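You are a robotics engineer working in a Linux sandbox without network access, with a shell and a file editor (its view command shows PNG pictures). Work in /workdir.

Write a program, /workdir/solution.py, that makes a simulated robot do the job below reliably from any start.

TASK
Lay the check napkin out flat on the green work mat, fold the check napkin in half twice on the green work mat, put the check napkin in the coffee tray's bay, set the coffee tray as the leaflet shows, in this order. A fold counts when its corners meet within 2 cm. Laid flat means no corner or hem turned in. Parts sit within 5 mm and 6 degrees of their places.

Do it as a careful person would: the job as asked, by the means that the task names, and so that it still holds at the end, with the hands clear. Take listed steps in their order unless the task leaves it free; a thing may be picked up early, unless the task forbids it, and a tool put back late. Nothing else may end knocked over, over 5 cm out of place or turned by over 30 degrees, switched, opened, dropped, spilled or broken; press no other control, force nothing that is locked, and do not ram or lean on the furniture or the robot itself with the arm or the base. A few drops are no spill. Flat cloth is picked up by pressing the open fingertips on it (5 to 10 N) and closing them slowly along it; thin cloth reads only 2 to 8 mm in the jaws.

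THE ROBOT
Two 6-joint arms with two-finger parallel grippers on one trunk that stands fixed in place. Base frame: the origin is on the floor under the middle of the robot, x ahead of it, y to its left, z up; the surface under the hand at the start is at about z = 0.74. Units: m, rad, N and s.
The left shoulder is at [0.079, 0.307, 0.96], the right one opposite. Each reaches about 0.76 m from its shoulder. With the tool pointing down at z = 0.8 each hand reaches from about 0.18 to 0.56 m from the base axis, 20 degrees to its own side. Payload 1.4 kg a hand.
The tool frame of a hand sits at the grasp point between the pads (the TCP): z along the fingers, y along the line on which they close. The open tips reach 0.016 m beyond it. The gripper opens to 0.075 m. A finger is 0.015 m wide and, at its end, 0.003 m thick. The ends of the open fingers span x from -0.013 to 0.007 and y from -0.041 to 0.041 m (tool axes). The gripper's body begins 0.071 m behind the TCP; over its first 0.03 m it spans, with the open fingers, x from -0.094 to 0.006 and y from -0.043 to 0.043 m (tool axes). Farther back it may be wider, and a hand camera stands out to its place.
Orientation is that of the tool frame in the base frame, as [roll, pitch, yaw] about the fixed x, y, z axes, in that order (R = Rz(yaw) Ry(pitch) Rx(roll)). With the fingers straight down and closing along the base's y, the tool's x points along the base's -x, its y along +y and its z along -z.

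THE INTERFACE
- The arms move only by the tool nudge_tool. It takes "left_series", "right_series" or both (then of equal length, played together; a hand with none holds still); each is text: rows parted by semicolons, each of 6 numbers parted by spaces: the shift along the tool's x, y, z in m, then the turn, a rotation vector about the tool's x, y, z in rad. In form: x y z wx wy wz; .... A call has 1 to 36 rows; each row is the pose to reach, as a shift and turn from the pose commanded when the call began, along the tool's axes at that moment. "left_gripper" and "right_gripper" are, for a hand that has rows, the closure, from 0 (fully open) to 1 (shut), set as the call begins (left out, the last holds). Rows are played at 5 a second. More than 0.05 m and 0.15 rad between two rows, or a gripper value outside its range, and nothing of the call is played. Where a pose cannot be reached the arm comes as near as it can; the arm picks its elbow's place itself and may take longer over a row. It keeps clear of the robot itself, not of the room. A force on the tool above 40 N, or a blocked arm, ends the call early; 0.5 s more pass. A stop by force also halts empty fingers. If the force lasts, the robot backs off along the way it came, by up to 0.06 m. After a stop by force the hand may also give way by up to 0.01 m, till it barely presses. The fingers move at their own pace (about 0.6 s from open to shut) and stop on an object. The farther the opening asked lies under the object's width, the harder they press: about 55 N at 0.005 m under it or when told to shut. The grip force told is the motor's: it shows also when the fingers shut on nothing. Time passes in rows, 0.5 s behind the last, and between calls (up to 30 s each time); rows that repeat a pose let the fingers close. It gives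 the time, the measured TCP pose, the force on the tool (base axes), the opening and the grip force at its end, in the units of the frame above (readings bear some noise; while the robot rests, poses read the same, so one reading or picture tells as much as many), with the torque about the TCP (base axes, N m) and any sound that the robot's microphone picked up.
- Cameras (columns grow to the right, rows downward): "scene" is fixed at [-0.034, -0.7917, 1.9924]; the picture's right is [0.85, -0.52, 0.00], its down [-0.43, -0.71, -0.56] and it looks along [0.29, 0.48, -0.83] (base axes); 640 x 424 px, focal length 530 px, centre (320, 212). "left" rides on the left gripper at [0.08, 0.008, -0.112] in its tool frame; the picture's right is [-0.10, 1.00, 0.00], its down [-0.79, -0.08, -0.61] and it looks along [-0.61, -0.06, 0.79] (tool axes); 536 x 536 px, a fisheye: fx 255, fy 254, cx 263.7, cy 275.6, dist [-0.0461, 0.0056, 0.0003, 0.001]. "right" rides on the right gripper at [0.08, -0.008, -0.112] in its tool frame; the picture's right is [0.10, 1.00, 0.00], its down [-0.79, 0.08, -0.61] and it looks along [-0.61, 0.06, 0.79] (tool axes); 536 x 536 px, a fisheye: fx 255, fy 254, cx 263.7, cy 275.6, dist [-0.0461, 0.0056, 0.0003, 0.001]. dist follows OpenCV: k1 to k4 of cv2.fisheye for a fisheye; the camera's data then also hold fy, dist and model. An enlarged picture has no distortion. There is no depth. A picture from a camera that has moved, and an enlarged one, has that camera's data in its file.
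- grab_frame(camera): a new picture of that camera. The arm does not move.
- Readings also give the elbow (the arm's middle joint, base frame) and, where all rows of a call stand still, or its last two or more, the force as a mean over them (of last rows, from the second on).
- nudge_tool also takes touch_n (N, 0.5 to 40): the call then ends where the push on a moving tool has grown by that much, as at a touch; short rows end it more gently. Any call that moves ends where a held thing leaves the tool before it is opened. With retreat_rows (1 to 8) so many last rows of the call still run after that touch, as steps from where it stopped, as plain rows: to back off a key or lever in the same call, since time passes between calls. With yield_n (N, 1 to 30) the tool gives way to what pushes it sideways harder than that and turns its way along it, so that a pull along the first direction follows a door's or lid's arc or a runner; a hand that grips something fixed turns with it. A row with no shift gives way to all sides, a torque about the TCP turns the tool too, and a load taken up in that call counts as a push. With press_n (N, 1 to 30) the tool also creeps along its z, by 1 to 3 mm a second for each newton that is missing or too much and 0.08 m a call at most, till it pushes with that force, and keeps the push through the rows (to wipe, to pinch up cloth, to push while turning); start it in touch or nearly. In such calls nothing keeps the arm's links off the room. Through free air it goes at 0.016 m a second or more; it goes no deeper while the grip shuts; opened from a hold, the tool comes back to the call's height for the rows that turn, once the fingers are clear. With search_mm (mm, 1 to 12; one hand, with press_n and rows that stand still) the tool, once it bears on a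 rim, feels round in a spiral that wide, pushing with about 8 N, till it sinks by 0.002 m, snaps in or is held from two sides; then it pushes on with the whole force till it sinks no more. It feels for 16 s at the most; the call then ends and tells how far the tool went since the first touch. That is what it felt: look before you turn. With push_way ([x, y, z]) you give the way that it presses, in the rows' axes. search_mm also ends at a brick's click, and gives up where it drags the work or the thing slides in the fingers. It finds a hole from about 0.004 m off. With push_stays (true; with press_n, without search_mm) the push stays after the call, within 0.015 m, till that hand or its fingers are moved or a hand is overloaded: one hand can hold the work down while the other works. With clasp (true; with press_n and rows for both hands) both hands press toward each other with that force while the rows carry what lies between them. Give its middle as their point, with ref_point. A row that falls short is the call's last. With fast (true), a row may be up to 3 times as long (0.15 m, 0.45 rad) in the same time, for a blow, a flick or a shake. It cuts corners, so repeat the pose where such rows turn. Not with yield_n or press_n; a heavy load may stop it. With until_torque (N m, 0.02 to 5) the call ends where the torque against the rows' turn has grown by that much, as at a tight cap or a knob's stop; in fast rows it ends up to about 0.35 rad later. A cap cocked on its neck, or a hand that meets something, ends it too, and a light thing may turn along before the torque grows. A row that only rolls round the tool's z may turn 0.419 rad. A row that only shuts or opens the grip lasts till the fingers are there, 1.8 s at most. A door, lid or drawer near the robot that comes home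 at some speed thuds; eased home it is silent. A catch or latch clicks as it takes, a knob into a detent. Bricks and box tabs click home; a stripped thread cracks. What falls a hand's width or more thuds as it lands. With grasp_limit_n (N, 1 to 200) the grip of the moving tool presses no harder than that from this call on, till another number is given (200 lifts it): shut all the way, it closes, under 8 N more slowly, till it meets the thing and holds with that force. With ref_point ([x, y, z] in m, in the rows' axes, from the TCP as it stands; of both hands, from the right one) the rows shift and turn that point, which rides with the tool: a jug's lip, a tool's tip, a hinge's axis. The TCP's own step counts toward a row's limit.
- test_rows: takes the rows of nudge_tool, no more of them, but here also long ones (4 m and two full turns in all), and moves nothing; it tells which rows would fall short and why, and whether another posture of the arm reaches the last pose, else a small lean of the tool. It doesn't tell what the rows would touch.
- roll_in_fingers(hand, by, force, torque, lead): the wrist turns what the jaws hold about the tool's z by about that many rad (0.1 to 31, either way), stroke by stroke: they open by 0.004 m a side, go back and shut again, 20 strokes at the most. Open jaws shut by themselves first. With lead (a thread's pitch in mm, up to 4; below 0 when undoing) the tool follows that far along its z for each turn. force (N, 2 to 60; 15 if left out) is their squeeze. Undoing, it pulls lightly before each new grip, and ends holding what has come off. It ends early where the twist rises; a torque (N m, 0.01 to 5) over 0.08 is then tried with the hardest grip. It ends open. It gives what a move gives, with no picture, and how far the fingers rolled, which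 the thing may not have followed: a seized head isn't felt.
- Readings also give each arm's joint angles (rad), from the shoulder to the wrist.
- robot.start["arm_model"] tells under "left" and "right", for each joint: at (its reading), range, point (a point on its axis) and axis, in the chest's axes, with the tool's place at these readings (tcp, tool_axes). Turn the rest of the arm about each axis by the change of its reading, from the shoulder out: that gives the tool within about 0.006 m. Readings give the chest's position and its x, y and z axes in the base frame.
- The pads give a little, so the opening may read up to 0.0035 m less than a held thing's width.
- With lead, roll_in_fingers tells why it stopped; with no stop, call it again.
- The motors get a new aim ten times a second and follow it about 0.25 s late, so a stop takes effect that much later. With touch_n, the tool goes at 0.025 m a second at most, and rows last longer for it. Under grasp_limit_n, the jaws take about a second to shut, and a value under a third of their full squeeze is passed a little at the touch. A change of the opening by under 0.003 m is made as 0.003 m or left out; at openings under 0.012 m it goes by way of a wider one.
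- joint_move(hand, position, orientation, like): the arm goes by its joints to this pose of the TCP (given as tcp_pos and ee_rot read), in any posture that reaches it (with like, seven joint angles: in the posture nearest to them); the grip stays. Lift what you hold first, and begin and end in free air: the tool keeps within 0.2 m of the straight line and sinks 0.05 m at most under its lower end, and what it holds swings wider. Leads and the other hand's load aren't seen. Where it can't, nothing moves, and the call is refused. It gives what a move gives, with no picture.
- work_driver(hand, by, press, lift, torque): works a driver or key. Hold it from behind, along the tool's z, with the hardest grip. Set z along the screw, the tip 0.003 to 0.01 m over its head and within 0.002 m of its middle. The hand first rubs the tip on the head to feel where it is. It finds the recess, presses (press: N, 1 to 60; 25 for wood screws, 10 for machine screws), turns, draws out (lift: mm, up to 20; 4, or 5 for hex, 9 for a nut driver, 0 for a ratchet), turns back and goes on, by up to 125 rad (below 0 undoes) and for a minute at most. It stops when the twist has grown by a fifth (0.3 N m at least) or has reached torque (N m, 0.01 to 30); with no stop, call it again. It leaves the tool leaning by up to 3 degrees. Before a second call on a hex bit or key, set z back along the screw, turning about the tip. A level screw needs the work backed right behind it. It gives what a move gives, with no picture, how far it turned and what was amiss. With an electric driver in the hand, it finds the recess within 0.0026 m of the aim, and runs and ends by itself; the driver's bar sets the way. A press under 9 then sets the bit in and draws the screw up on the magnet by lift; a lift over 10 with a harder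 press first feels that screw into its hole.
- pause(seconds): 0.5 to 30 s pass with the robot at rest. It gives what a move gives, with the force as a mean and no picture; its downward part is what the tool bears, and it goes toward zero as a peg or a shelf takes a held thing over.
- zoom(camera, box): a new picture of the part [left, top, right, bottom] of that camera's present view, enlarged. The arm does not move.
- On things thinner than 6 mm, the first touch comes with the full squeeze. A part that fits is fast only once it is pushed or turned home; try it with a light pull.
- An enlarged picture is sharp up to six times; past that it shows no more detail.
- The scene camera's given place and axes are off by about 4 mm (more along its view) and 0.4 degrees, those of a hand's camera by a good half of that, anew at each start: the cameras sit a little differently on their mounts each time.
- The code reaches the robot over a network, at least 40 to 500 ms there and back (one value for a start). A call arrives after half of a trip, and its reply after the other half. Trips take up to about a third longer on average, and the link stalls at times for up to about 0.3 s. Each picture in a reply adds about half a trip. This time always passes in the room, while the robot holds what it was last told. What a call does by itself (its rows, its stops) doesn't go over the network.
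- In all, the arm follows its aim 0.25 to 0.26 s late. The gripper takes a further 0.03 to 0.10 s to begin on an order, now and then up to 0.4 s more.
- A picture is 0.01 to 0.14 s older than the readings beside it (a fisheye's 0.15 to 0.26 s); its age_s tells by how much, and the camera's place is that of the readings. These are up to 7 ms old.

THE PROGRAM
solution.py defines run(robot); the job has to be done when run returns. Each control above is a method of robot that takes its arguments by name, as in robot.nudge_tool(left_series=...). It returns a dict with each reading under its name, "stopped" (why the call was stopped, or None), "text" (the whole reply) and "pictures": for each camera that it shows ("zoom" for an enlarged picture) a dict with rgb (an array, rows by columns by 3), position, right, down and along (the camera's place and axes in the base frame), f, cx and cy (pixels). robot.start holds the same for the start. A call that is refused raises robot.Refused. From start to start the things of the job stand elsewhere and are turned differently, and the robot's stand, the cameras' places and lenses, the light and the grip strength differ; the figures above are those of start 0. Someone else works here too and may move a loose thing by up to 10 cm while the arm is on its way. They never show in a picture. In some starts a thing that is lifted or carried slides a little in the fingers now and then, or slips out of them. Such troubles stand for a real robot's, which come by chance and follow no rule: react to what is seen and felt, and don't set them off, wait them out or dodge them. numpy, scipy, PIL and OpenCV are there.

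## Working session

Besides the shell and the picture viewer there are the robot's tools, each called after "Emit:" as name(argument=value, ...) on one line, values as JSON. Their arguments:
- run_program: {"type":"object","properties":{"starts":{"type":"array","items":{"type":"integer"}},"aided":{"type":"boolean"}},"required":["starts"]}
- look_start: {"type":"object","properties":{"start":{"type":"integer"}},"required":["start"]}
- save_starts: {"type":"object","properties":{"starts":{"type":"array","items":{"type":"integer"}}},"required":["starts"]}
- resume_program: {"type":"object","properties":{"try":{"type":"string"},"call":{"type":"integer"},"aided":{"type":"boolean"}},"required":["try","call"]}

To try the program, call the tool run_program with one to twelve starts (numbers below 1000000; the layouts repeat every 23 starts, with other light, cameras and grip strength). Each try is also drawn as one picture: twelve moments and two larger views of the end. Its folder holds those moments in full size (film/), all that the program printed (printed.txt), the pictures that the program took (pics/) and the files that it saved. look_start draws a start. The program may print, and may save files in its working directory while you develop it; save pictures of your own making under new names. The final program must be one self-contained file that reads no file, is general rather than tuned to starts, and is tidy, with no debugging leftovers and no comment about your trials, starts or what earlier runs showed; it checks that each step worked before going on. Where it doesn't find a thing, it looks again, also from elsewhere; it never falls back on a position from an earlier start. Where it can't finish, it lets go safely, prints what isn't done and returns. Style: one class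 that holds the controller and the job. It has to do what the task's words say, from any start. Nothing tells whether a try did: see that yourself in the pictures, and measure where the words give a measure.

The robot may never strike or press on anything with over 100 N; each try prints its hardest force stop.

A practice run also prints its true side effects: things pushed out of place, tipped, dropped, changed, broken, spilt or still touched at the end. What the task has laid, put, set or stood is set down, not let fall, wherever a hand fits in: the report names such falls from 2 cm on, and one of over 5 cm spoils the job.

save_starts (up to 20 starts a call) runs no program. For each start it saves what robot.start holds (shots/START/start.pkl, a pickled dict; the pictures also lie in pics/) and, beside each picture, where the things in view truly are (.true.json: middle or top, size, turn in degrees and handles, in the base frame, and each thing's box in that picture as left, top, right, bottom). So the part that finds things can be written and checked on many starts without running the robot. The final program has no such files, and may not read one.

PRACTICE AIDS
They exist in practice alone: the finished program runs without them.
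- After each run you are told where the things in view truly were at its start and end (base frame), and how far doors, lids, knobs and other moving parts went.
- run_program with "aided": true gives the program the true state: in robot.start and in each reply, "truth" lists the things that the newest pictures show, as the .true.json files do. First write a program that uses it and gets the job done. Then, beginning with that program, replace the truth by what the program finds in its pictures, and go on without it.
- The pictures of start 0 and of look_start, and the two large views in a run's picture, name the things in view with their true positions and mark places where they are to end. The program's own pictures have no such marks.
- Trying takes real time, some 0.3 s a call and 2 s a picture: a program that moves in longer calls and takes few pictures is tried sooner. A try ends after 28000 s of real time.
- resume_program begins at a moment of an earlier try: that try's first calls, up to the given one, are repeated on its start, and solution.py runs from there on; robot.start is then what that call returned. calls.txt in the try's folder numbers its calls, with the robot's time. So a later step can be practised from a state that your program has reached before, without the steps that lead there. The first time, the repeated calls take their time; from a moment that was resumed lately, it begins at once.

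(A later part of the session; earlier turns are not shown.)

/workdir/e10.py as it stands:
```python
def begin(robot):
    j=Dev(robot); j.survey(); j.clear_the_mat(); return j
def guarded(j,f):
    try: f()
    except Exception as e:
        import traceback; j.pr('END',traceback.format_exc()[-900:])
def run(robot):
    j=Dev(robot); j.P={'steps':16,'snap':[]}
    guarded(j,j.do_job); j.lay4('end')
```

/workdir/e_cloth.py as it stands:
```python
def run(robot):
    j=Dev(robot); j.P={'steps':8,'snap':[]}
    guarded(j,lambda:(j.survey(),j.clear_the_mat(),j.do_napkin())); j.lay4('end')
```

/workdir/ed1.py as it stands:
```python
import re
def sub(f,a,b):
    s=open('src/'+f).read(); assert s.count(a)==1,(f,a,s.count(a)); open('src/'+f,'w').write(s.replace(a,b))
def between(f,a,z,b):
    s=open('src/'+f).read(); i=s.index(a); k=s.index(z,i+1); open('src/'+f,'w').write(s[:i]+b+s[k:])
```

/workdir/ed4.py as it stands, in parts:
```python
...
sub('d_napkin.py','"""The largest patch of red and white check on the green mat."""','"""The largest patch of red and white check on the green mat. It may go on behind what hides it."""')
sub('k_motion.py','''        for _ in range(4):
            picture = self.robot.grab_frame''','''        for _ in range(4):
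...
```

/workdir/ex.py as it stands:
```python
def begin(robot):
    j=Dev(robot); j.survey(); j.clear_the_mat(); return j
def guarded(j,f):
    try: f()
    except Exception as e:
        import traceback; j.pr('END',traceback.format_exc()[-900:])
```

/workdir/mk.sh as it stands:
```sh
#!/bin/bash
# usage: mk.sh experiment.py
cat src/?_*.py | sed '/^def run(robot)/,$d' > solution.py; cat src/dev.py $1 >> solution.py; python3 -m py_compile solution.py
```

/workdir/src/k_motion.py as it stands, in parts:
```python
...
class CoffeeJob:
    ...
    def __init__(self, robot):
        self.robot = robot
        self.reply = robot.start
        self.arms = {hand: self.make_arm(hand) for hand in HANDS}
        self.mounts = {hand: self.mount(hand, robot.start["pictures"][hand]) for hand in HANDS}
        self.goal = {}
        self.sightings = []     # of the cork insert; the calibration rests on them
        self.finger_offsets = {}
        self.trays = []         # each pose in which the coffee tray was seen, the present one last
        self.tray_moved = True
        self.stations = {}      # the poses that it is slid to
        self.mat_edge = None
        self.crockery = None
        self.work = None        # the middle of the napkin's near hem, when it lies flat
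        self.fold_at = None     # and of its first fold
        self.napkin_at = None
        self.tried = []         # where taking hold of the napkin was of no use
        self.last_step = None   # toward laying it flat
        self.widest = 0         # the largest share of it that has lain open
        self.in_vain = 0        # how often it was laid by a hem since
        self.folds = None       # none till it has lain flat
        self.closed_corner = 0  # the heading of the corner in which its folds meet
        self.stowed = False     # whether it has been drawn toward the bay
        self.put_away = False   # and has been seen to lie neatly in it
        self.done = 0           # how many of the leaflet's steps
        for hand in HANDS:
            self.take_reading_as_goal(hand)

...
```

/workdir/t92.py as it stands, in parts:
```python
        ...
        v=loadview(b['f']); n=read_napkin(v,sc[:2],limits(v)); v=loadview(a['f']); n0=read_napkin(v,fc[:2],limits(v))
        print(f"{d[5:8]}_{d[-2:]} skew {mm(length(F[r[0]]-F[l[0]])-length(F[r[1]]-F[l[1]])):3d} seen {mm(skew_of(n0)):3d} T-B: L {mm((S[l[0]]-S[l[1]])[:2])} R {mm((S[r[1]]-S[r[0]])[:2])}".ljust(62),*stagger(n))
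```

```bash
cd /workdir && cat > e.py <<'EOF'
from ed1 import *
sub('k_motion.py','''        self.closed_corner = 0 ''','''        self.slack = 0          # by how much a fold may be less neat than at first
        self.closed_corner = 0 ''')
EOF
python3 e.py; sed -i 's/\*stagger(n))/*stagger(n),mm(stagger_of(n)),folds_in(n,0,0),mm(halving_thread(n0,90+weave_heading(n0))-fc[:2]))/' t92.py; time python3 t92.py 112; sed -i 's/j.square_up(fake_napkin(j.work+\[.164,0\],(.165,.165))); out.append(.sq %d.%max(leans)); //' t74.py; cat t74.py; cat src/m_parts.py
```

```text
112_60 skew -23 seen -21 T-B: L [1, -8] R [3, -9]              [-4, -2, -6, 1] -2 -4 1 [[-1, -160], [9, 171]]
112_61 skew -22 seen  -6 T-B: L [-6, -9] R [2, -3]             [-2, -6, 1, 4] 0 -2 1 [[-10, -162], [19, 171]]
112_62 skew  -8 seen  -8 T-B: L [3, -1] R [3, -2]              [-8, -7, -9, -6] -5 -8 1 [[5, -168], [8, 164]]
112_63 skew  -9 seen -10 T-B: L [-7, 12] R [3, 9]              [27, 25, 27, 21] 12 27 None [[7, -162], [-4, 166]]
112_63 skew  -3 seen -18 T-B: L [16, -2] R [1, 2]              [0, -2, 1, 0] 2 0 1 [[7, -159], [-7, 165]]
112_64 skew -30 seen -11 T-B: L [-9, -21] R [5, -4]            [-1, -2, 1, 1] 3 -1 1 [[9, -162], [-9, 171]]
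112_65 skew -28 seen  -6 T-B: L [-8, -17] R [6, -8]            [1, 1, 1, 1] 2 1 1 [[7, -160], [1, 167]]
112_66 skew -18 seen -16 T-B: L [3, -10] R [1, -10]            [-5, -1, -7, 1] 2 -5 1 [[3, -165], [-1, 165]]
112_67 skew  -7 seen  -9 T-B: L [7, -8] R [3, -5]              [-2, -3, -1, 1] 4 -2 1 [[15, -164], [-4, 163]]
112_68 skew -27 seen -21 T-B: L [2, -9] R [5, -9]              [-6, -9, -3, -1] -1 -6 1 [[5, -164], [7, 163]]
112_69 skew -12 seen -13 T-B: L [-10, 10] R [4, 6]             [11, 8, 12, 13] 2 11 None [[5, -164], [1, 168]]
# dry run over all layouts: routes, carry, square_up
import sys,pickle
exec(open('solution.py').read())
from lib import loadview,things,thing,mont
class R:
    Refused=KeyError
    def __init__(s,st): s.start=pickle.load(open(f'shots/{st}/start.pkl','rb'))
ims=[]
def fake_napkin(c,half):
    places=grid(c,.29,CELL); mask=within(np.r_[c,0],half,places); rgb=np.random.rand(*mask.shape,3).astype(np.float32)*200
    return described(places,rgb,np.ones_like(mask),mask)
for st in range(23):
    j=Dev(R(st)); j.pr=lambda *a:None; T=things(st)
    P=lambda n:A([*thing(T,n)['centre'][:2],wrap(thing(T,n)['yaw']+90)])
    j.trays=[P('coffee tray')]; j.crockery=P('crockery tray'); m=[x for x in T if 'mat' in x['name']]
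    j.crockery[2]=(j.crockery[2]+90)%180-90
    sc=j.robot.start['pictures']['scene']; v={**sc,'camera':'scene','axes':A([sc[a] for a in('right','down','along')])}
    j.mat_edge=survey_mat([v],j.tray)[0]
    leans=[]
    def play(series,opening=None,**o):
        for h,q in series.items():
            j.arms[h].update(sent=q[-1]); (EL if h=='right' else LL).append(min(x[2] for x in q) if h=='right' else np.degrees(np.arccos(-forward(j.arms[h],A(q))[1][:,2,2])).max()); leans.append(np.degrees(np.arccos(-forward(j.arms[h],A(q))[1][:,2,2])).max() if h=='right' else 0)
    j.play=play; j.pose=lambda h:j.goal[h]; j.refined=lambda h,n,p,a=None:p; j.lay4=lambda t:0; EL=[]; LL=[]; j.holds_cloth=lambda h:True; j.settle=lambda *a,**k:0
    poses=[]; out=[]
    def slide(name,within=0):
        t=j.stations[name]; r=j.route_to(t); g=j.rim_grip([j.tray]+r); poses.extend(r); j.trays.append(t); out.append('%s %s %d'%(name[:2],g[0].round(2).tolist(),np.degrees(np.arccos(-g[1][2,2]))))
    j.slide_tray=slide; j.pinch=lambda n,g,*a,**k:j.move({h:standing(p,.012,*s) for h,(p,*s) in g.items()})
    try:
        j.clear_the_mat(); leans.clear(); EL.clear(); LL.clear(); pc=j.press_on_cloth; PE=[]; j.press_on_cloth=lambda *a,**k:(pc(*a,**k),PE.append(j.arms['right']['joints'][2])); j.fold_over(fake_napkin(j.fold_at+[.068,0],(.083,.168))); out.append('f2 y %.3f elbow %.2f/%.2f pin %d'%(j.fold_at[1],min(EL),min(PE),max(LL))); leans.clear(); j.closed_corner=135
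        j.put_in_bay(fake_napkin(j.fold_at+[.082,-.082],(.083,.083))); out.append('carry %d'%max(leans))
        j.shut_on_cloth=lambda h:0; j.fetch_back(fake_napkin(placed(j.tray,[BAY,0]),(.083,.083)))
        for n in('square','beside','square','home'): slide(n)
    except Trouble as e: out.append('TROUBLE %s'%e)
    print(st,'%.3f'%j.mat_edge,j.stations['home'].round(2),*out)
    pl=grid((.55,-.35),(.45,.65),.004); im=np.ascontiguousarray(from_above(v,pl,TABLE)[::-1,::-1,::-1]).astype(np.uint8)
    for p in poses[::2]+[j.stations['aside']]:
        c=placed(p,TRAY_HALF*A([[1,1],[1,-1],[-1,-1],[-1,1]])); cv2.polylines(im,[np.rint((pl[-1,-1]-c)[:,::-1]/.004).astype(np.int32)],True,(0,0,255) if p is j.stations['aside'] else (0,255,255),1)
    ims.append(im)
mont(ims,5,'v/a.png',.95,[str(i) for i in range(23)])

    # ------------------------------------------------------------ setting the crockery

    def set_parts(self, tray=None):
        """Kind and foot of the parts that stand in the coffee tray."""
        return [(kind, seat_of(self.tray if tray is None else tray, kind, hole)) for kind, hole in SETTING[:self.done]]

    def room_for_hand(self, tips, axes, opening, parts):
        """How far the left hand stays from parts, the trunk and the leaflet, in rows of poses."""
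        balls = hand_balls(opening)
        points = tips[:, None] + balls[:, :3] @ axes.transpose(0, 2, 1)
        leaflet = 0.19 + 0.2 * (points[..., 2] - TABLE) - unplaced(self.crockery, points)[..., 0]
        walls = (np.minimum(points[..., 0] - TRUNK + 0.015, leaflet) - balls[:, 3]).min(1)
        return np.minimum(walls, room_among(parts, points, balls[:, 3]))

    def plan_grip(self, kind, foot, seat, others):
        """The lean in which to handle a part, and the headings in which to take and to set it."""
        arm, width = self.arms["left"], PARTS[kind]["width"]
        leans, turns = np.arange(0, 46, 5), np.arange(-100, 101, 10)
        merits, headings = [], []
        for place, opening in ((foot, width + TAKE_GAP), (seat, width + SET_GAP)):
            headings.append(heading_of(place[:2] - self.shoulder("left")) + turns)
            poses = [gripping(kind, place, heading, lean) for lean in leans for heading in headings[-1]]
            tips, axes = map(np.array, zip(*poses))
            reached = inverse(arm, tips - 0.01 * UP, axes)[1] & inverse(arm, at_height(tips, TABLE + 0.155), axes)[1]
            room = self.room_for_hand(tips, axes, opening, [part for part in others if length(part[1][:2] - place[:2]) > 0.01])
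            merit = np.where(reached & (room > 0.001), np.log(np.clip(room, 0.001, 0.014)), -np.inf)
            merits.append(merit.reshape(len(leans), -1) - 0.003 * np.abs(turns))
        total = merits[0].max(1) + merits[1].max(1) - 0.012 * leans
        best = total.argmax()
        if np.isinf(total[best]):
            raise Trouble(f"the hand can't get at the {kind}")
        self.pr("PLAN", kind, leans[best], [(round(h[m[best].argmax()]), turns[m[best].argmax()], round(1000 * np.exp(m[best].max() + 0.003 * abs(turns[m[best].argmax()])))) for h, m in zip(headings, merits)])
        return leans[best], *(heading[merit[best].argmax()] for heading, merit in zip(headings, merits))

    def survey_parts(self):
        """Kind and foot of the parts that are still to be set; of two alike, the plainer one first."""
        hand, kinds, views, found = "left", [kind for kind, _ in SETTING[self.done:]], [], []
        places = placed(self.crockery, grid((-0.03, 0), CROCKERY_HALF + [0.04, 0.09], 0.003))
        for *place, z, turn in ((-0.03, 0, 0.17, 0), (-0.09, -0.1, 0.17, 25), (-0.03, 0.1, 0.17, -25),
                                (0.04, -0.06, 0.19, 15), (-0.1, 0, 0.22, 0)):
            place = placed(self.crockery, place)
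            stance = self.stance(hand, place, [(self.crockery[2] + turn, 0)], (TABLE + z,))
            if not stance:
                continue
            self.travel({hand: standing(place, z, *stance), "right": self.parked("right")},
                        opening={hand: JAW}, hold=1)
            views.append(self.look(hand))
            self.sight_tray(views[-1])
            if len(views) > 1:
                found = find_parts(list(map(self.calibrated, views)), self.crockery, kinds, places,
                                   ~within(self.tray, TRAY_HALF + 0.015, places), self.set_parts())
                self.found(found)
                if min(score for score, _, _ in found) > 0.5:
                    break
        return [(kind, foot) for score, kind, foot in found if score > 0.35]

    def carried(self, offset):
        """Where a point is that rides with the left hand."""
        tip, axes = self.pose("left")
        return tip + axes @ offset

    def approach(self, target, axes, offset, within):
        """Bring a point that rides with the left hand down to a target. Each joint turns one way
        only, so that friction holds the arm back alike on the further way down."""
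        hand, arm = "left", self.arms["left"]
        tip = target - axes @ offset + max(0, self.goal[hand][0][2] - self.pose(hand)[0][2]) * UP
        self.move({hand: (tip + 0.018 * UP, axes)}, pace=0.02)
        for _ in range(4):
            joints, reached = inverse(arm, tip + np.outer((0.018, 0.008, 0), UP), [axes] * 3)
            if not reached.all():
                raise Trouble("a pose is out of reach")
            lag = np.sign(joints[2] - joints[0]) * FRICTION_LAG
            self.play({hand: list(joints[[0, 0, 0, 1, 2]] + np.outer((-1.5, -1.5, 0.5, 1, 1), lag))})
            arm.update(joints=joints[2], lag=lag)
            self.goal[hand] = tip, axes
            miss = self.carried(offset) - target
            self.pr("APPR", (1000 * miss).round(1))
            if length(miss * [1, 1, 0.4]) < within:
                return
            tip = tip - 0.8 * miss

    def sink(self, level, depth, axes, offset):
        """Lower the part in the jaws from an approach into a hole, pressing lightly. Where it comes
        to bear, rub it to and fro till it drops in. Gives how far above the hole's floor it stays."""
        hand = "left"
        floor = self.goal[hand][0] + (level - self.carried(offset)[2]) * UP
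        for step in np.arange(depth - 0.005, -0.006, -0.004):
            self.move({hand: (floor + step * UP, axes)}, pace=0.005)
            for radius, turn, leeway in ((0.007, 0, 0.001), (0.011, 45, 0.003), (0, 0, 0.003)):
                height = self.carried(offset)[2] - level
                self.pr("STEP %.0f %.1f" % (1000 * step, 1000 * height), self.reply["left_contact_force"])
                if height < max(step + 0.0032, leeway):
                    break
                if not radius:
                    return height
                strokes = radius * way(heading_of(axes[:, 1]) + turn + np.array([0, 180, 90, 270]))
                self.move({hand: [(floor + np.r_[stroke, step], axes) for stroke in (*strokes, (0, 0))]}, pace=0.005)
        return height

    def holds(self, kind):
        return abs(self.width("left") - PARTS[kind]["width"] + 0.001) < 0.005

    def take_part(self, kind, foot, heading, lean, others):
        """Look closely at a part and grip it. Gives the way from the fingertips to its foot, in
        the tool's axes."""
        hand = "left"
        tip, axes = gripping(kind, foot, heading, lean)
        self.travel({hand: (at_height(tip, foot[2] + height_of(kind) + 0.018), axes)},
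                    opening={hand: PARTS[kind]["width"] + TAKE_GAP}, pace=0.035, hold=1)
        view, near = self.look(hand), grid(foot, 0.016, 0.002)
        ahead = [part for part in others if length(part[1] - view["position"]) < length(foot - view["position"])]
        score, _, foot = find_parts([view], self.crockery, [kind], near, True, ahead)[0]
        if score < (0.45 if kind == "tumbler" else 0.3):
            raise Trouble(f"the {kind} has moved")
        foot = refine_part(view, kind, foot, covered(view, ahead, 0))
        self.note("close %.2f" % score, kind, foot)
        tip, axes = gripping(kind, foot, heading, lean)
        self.move({hand: (at_height(tip, self.goal[hand][0][2]), axes)})
        self.approach(tip, axes, np.zeros(3), within=0.0025)
        self.jaws({hand: 0}, grasp_limit_n=GRIP_FORCE)
        self.pr("GRIP", kind, self.width(hand))
        if not self.holds(kind):
            raise Trouble(f"the {kind} isn't in the jaws")
        self.goal[hand] = tip, axes = self.pose(hand)
        return (foot - tip) @ axes * [1, 0, 1]

    def carry_part(self, kind, offset, seat, heading, others):
        """Carry the part in the jaws over a seat, as low as the others and the arm's sag allow."""
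        hand = "left"
        tip, axes = self.goal[hand]
        foot = tip + axes @ offset
        shares = np.linspace(0, 1, 25)
        turned = about_z(shares * wrap(heading - heading_of(axes[:, 1]) + 90)) @ axes
        ring = at_height(radius_of(kind) * way(np.arange(0, 360, 20)), 0.0)
        for z in np.arange(max(seat[2], BAY_FLOOR) + 0.027, TABLE + 0.1, 0.005):
            feet = at_height(foot + shares[:, None] * (seat - foot), z)
            tips = feet - turned @ offset
            room = np.minimum(room_among(others, feet[:, None] + ring, 0),
                              self.room_for_hand(tips, turned, self.width(hand), others))
            if room.min() > max(0.009, min(0.013, room[0], room[-1]) - 0.001):
                break
        self.pr("CARRY", kind, round(z - TABLE, 3), room.min().round(3))
        poses = list(zip(tips + SAG * UP, turned))
        self.move({hand: poses[0]}, pace=0.015)
        self.move({hand: poses[3::3]}, pace=0.03, hold=1)
        if not self.holds(kind):
            raise Trouble(f"the {kind} has slipped")

    def sight_seat(self, kind, hole, offset, resting_at=None):
        """Where the left hand's camera sees the seat of the part in the jaws, and the way from the
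        fingertips to the part's foot; that is measured anew if the foot rests at a known height."""
        view = self.look("left")
        tip, axes = view["hand"]
        parts = self.set_parts() + [(kind, tip + axes @ offset)]
        leeway = np.array([0.012, 0.012, 0.03, 0.008, 0.008, 0.004])
        change, _, share, miss = fit_cork(view, self.tray, tip, leeway, parts)
        if share < 0.4 or miss > 0.5:
            raise Trouble("the coffee tray has moved")
        seat, turn = seat_of(self.tray, kind, hole), rotation(change[:3])
        seen = tip + (seat - change[3:] - tip) @ turn
        self.pr("SEAT", kind, "share %.2f miss %.2f" % (share, miss), (1000 * (seen - seat)).round(1), np.degrees(change[:3]).round(1))
        self.note("held", kind, tip + axes @ offset - seen)
        if resting_at:
            fitted = shifted(view, change, tip)
            foot = at_height(tip + change[3:] + turn @ axes @ offset, resting_at)
            if kind != "lid":       # on its pot, it shows too little outline
                foot = refine_part(fitted, kind, foot, hole_edges(fitted, self.tray))
            self.pr("REST", (1000 * (foot - seat)).round(1), (1000 * ((foot - tip - change[3:]) @ turn @ axes - offset)).round(1))
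            offset = (foot - tip - change[3:]) @ turn @ axes
        return seen, offset

    def seat_part(self, kind, hole, offset, others):
        """Lower the part in the jaws into its seat. If it stays too high, it has missed the hole
        or slid in the fingers: rest it on the hole's rim, measure it there and try again."""
        hand, depth = "left", PLUG if kind == "lid" else CORK_TOP - BAY_FLOOR
        axes = self.goal[hand][1]
        seat, offset = self.sight_seat(kind, hole, offset)
        for tries_left in (2, 1, 0):
            self.approach(seat + (depth + 0.007) * UP, axes, offset, within=0.0013)
            height = self.sink(seat[2], depth, axes, offset)
            self.note("down", kind, self.carried(offset) - seat)
            if height < 0.003:
                return
            tip = seat - axes @ offset
            over = tip + (height + depth + 0.008) * UP
            self.move({hand: (over, axes)}, pace=0.01)
            if tries_left:
                sides = np.outer((-0.009, 0.009), axes[:, 1])
                aside = sides[self.room_for_hand(tip + sides, np.array([axes] * 2), self.width(hand), others).argmax()]
                self.approach(seat + aside + (height + depth + 0.005) * UP, axes, offset, within=0.002)
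                rest = self.goal[hand][0] - (height + 0.01) * UP
                self.move({hand: (rest, axes)}, pace=0.005)
                seat, offset = self.sight_seat(kind, hole, offset, seat_of(self.tray, kind, hole)[2] + depth)
                self.move({hand: self.raised(hand, self.pose(hand)[0][2] + 0.015)})
        raise Trouble(f"the {kind} doesn't go into its place")

    def set_part(self):
        """Do the leaflet's next step. A part that can't be set is put back."""
        hand, (kind, hole) = "left", SETTING[self.done]
        self.slide_tray("beside", within=0.05 if self.done else 0.02)
        loose = self.survey_parts()
        foot = next((foot for found, foot in loose if found == kind), None)
        if foot is None:
            raise Trouble(f"the {kind} isn't found")
        others = [part for part in loose if part[1] is not foot] + self.set_parts()
        seat = seat_of(self.tray, kind, hole)
        lean, take, put = self.plan_grip(kind, foot, seat, others)
        offset = None
        try:
            offset = self.take_part(kind, foot, take, lean, others)
            self.carry_part(kind, offset, seat, put, others)
            self.seat_part(kind, hole, offset, [part for part in others if length(part[1][:2] - seat[:2]) > 0.01])
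            self.done += 1
        except Trouble:
            if offset is not None and self.holds(kind):
                self.carry_part(kind, offset, foot, take, others)
                axes = self.goal[hand][1]
                self.move({hand: (foot - 0.003 * UP - axes @ offset, axes)}, pace=0.01)
            raise
        finally:
            self.jaws({hand: PARTS[kind]["width"] + SET_GAP})
            self.move({hand: self.raised(hand)}, pace=0.025, hold=1)
        self.snap_set(kind)

    def set_the_tray(self):
        """Bring the coffee tray beside the crockery and go through the leaflet's steps."""
        self.persist(self.slide_tray, "square", within=0.03)
        while self.done < len(SETTING):
            self.persist(self.set_part, tries=5)
            self.save("p%d" % self.done)
real	0m14.274s
user	0m20.884s
sys	0m1.356s
```

```bash
cd /workdir && sed -i "s/'steps':8/'steps':9/" e_cloth.py && cat ex.py e_cloth.py > e10.py && ./mk.sh e10.py && sed -i 's/j.play=play; /j.play=play; j.look=lambda h:None; j.read_napkin=lambda v,p,h=0:fake_napkin(p+[0,.083],(.083,.083)); /' t74.py && python3 t74.py | cut -c1-200 | tail -24
```

```text
0 0.268 [ 0.57 -0.35 15.  ] as [-0.11, 0.12] 0 f2 y -0.084 elbow 0.65/0.94 pin 45 carry 2 sq [-0.11, -0.12] 0 be [-0.21, 0.0] 0 sq [-0.21, 0.0] 0 ho [-0.06, 0.12] 0
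1 0.273 [  0.52  -0.32 -11.  ] as [-0.06, -0.12] 0 f2 y -0.084 elbow 0.64/0.94 pin 45 carry 2 sq [-0.11, -0.12] 0 be [-0.21, 0.0] 0 sq [-0.21, 0.0] 0 ho [-0.06, 0.12] 0
2 0.258 [ 0.54 -0.33  5.  ] as [-0.06, -0.12] 0 f2 y -0.104 elbow 0.85/1.09 pin 45 carry 3 sq [-0.11, -0.12] 0 be [-0.21, 0.0] 0 sq [-0.21, 0.0] 0 ho [-0.06, 0.12] 0
3 0.217 [ 0.44 -0.15 -4.  ] as [-0.06, -0.12] 0 f2 y -0.084 elbow 0.64/0.94 pin 45 carry 2 sq [-0.11, -0.12] 0 be [-0.21, 0.0] 0 sq [-0.21, 0.0] 0 ho [-0.06, 0.12] 0
4 0.273 [ 0.56 -0.21 -2.  ] as [-0.06, -0.12] 0 f2 y -0.084 elbow 0.64/0.94 pin 45 carry 2 sq [-0.11, -0.12] 0 be [-0.21, 0.0] 0 sq [-0.21, 0.0] 0 ho [-0.11, -0.12] 0
5 0.222 [ 0.52 -0.12 10.  ] as [-0.06, -0.12] 0 f2 y -0.084 elbow 0.64/0.94 pin 45 carry 2 sq [-0.11, -0.12] 0 be [-0.21, 0.0] 0 sq [-0.21, 0.0] 0 ho [-0.11, -0.12] 0
6 0.253 [  0.57  -0.4  -14.  ] as [-0.11, -0.12] 0 f2 y -0.132 elbow 1.06/1.26 pin 45 carry 6 sq [-0.16, -0.12] 0 be [-0.21, 0.0] 0 sq [-0.21, 0.0] 0 ho [-0.11, 0.12] 0
7 0.203 [ 0.56 -0.05  2.  ] as [-0.06, -0.12] 0 f2 y -0.084 elbow 0.65/0.94 pin 45 carry 2 sq [-0.06, -0.12] 0 be [-0.21, 0.0] 0 sq [-0.21, 0.0] 0 ho [-0.06, -0.12] 0
8 0.268 [ 0.62 -0.19  4.  ] as [-0.11, -0.12] 0 f2 y -0.084 elbow 0.64/0.94 pin 45 carry 2 sq [-0.11, -0.12] 0 be [-0.21, 0.0] 0 sq [-0.21, 0.0] 0 ho [-0.11, -0.12] 0
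9 0.268 [  0.54  -0.2  -16.  ] as [-0.06, -0.12] 0 f2 y -0.084 elbow 0.64/0.94 pin 45 carry 2 sq [-0.11, -0.12] 0 be [-0.21, 0.0] 0 sq [-0.21, 0.0] 0 ho [-0.11, -0.12] 0
10 0.322 [ 0.55 -0.27  6.  ] as [-0.11, -0.12] 0 f2 y -0.147 elbow 0.78/1.03 pin 47 carry 6 sq [-0.16, 0.12] 0 be [-0.21, 0.0] 0 sq [-0.21, 0.0] 0 ho [-0.06, 0.12] 0
11 0.273 [ 0.54 -0.22  4.  ] as [-0.06, -0.12] 0 f2 y -0.084 elbow 0.64/0.94 pin 45 carry 2 sq [-0.11, -0.12] 0 be [-0.21, 0.0] 0 sq [-0.21, 0.0] 0 ho [-0.06, 0.12] 0
12 0.182 [ 0.42 -0.2   1.  ] as [-0.06, -0.12] 0 f2 y -0.084 elbow 0.65/0.94 pin 45 carry 2 sq [-0.06, -0.12] 0 be [-0.21, 0.0] 0 sq [-0.21, 0.0] 0 ho [-0.06, -0.12] 0
13 0.302 [ 0.6  -0.18 15.  ] as [-0.11, -0.12] 0 f2 y -0.118 elbow 0.72/0.99 pin 45 carry 2 sq [-0.16, -0.12] 0 be [-0.21, 0.0] 0 sq [-0.21, 0.0] 0 ho [-0.11, 0.12] 0
14 0.307 [ 0.61 -0.25  3.  ] as [-0.11, -0.12] 0 f2 y -0.125 elbow 0.73/1.00 pin 45 carry 3 sq [-0.16, -0.12] 0 be [-0.21, 0.0] 0 sq [-0.21, 0.0] 0 ho [-0.11, 0.12] 0
15 0.268 [ 0.63 -0.16 -1.  ] as [-0.11, -0.12] 0 f2 y -0.084 elbow 0.65/0.94 pin 45 carry 2 sq [-0.11, -0.12] 0 be [-0.21, 0.0] 0 sq [-0.21, 0.0] 0 ho [-0.11, -0.12] 0
16 0.268 [ 0.55 -0.14 -1.  ] as [-0.06, -0.12] 0 f2 y -0.084 elbow 0.65/0.94 pin 45 carry 2 sq [-0.11, -0.12] 0 be [-0.21, 0.0] 0 sq [-0.21, 0.0] 0 ho [-0.11, -0.12] 0
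17 0.263 [ 0.61 -0.21  1.  ] as [-0.11, -0.12] 0 f2 y -0.084 elbow 0.64/0.94 pin 45 carry 2 sq [-0.11, -0.12] 0 be [-0.21, 0.0] 0 sq [-0.21, 0.0] 0 ho [-0.11, -0.12] 0
18 0.312 [ 0.57 -0.32  0.  ] as [-0.11, -0.12] 0 f2 y -0.132 elbow 0.75/1.01 pin 45 carry 3 sq [-0.16, 0.12] 0 be [-0.21, 0.0] 0 sq [-0.21, 0.0] 0 ho [-0.11, 0.12] 0
19 0.278 [ 0.54 -0.31  3.  ] as [-0.06, -0.12] 0 f2 y -0.087 elbow 0.65/0.95 pin 45 carry 2 sq [-0.11, -0.12] 0 be [-0.21, 0.0] 0 sq [-0.21, 0.0] 0 ho [-0.06, 0.12] 0
20 0.258 [ 0.54 -0.32  2.  ] as [-0.06, -0.12] 0 f2 y -0.084 elbow 0.65/0.94 pin 45 carry 2 sq [-0.11, -0.12] 0 be [-0.21, 0.0] 0 sq [-0.21, 0.0] 0 ho [-0.06, 0.12] 0
21 0.273 [ 0.51 -0.1  -1.  ] as [-0.06, -0.12] 0 f2 y -0.084 elbow 0.64/0.94 pin 45 carry 2 sq [-0.11, -0.12] 0 be [-0.21, 0.0] 0 sq [-0.21, 0.0] 0 ho [-0.11, -0.12] 0
22 0.268 [  0.53  -0.28 -11.  ] as [-0.06, -0.12] 0 f2 y -0.084 elbow 0.64/0.94 pin 45 carry 2 sq [-0.11, -0.12] 0 be [-0.21, 0.0] 0 sq [-0.21, 0.0] 0 ho [-0.06, 0.12] 0
```

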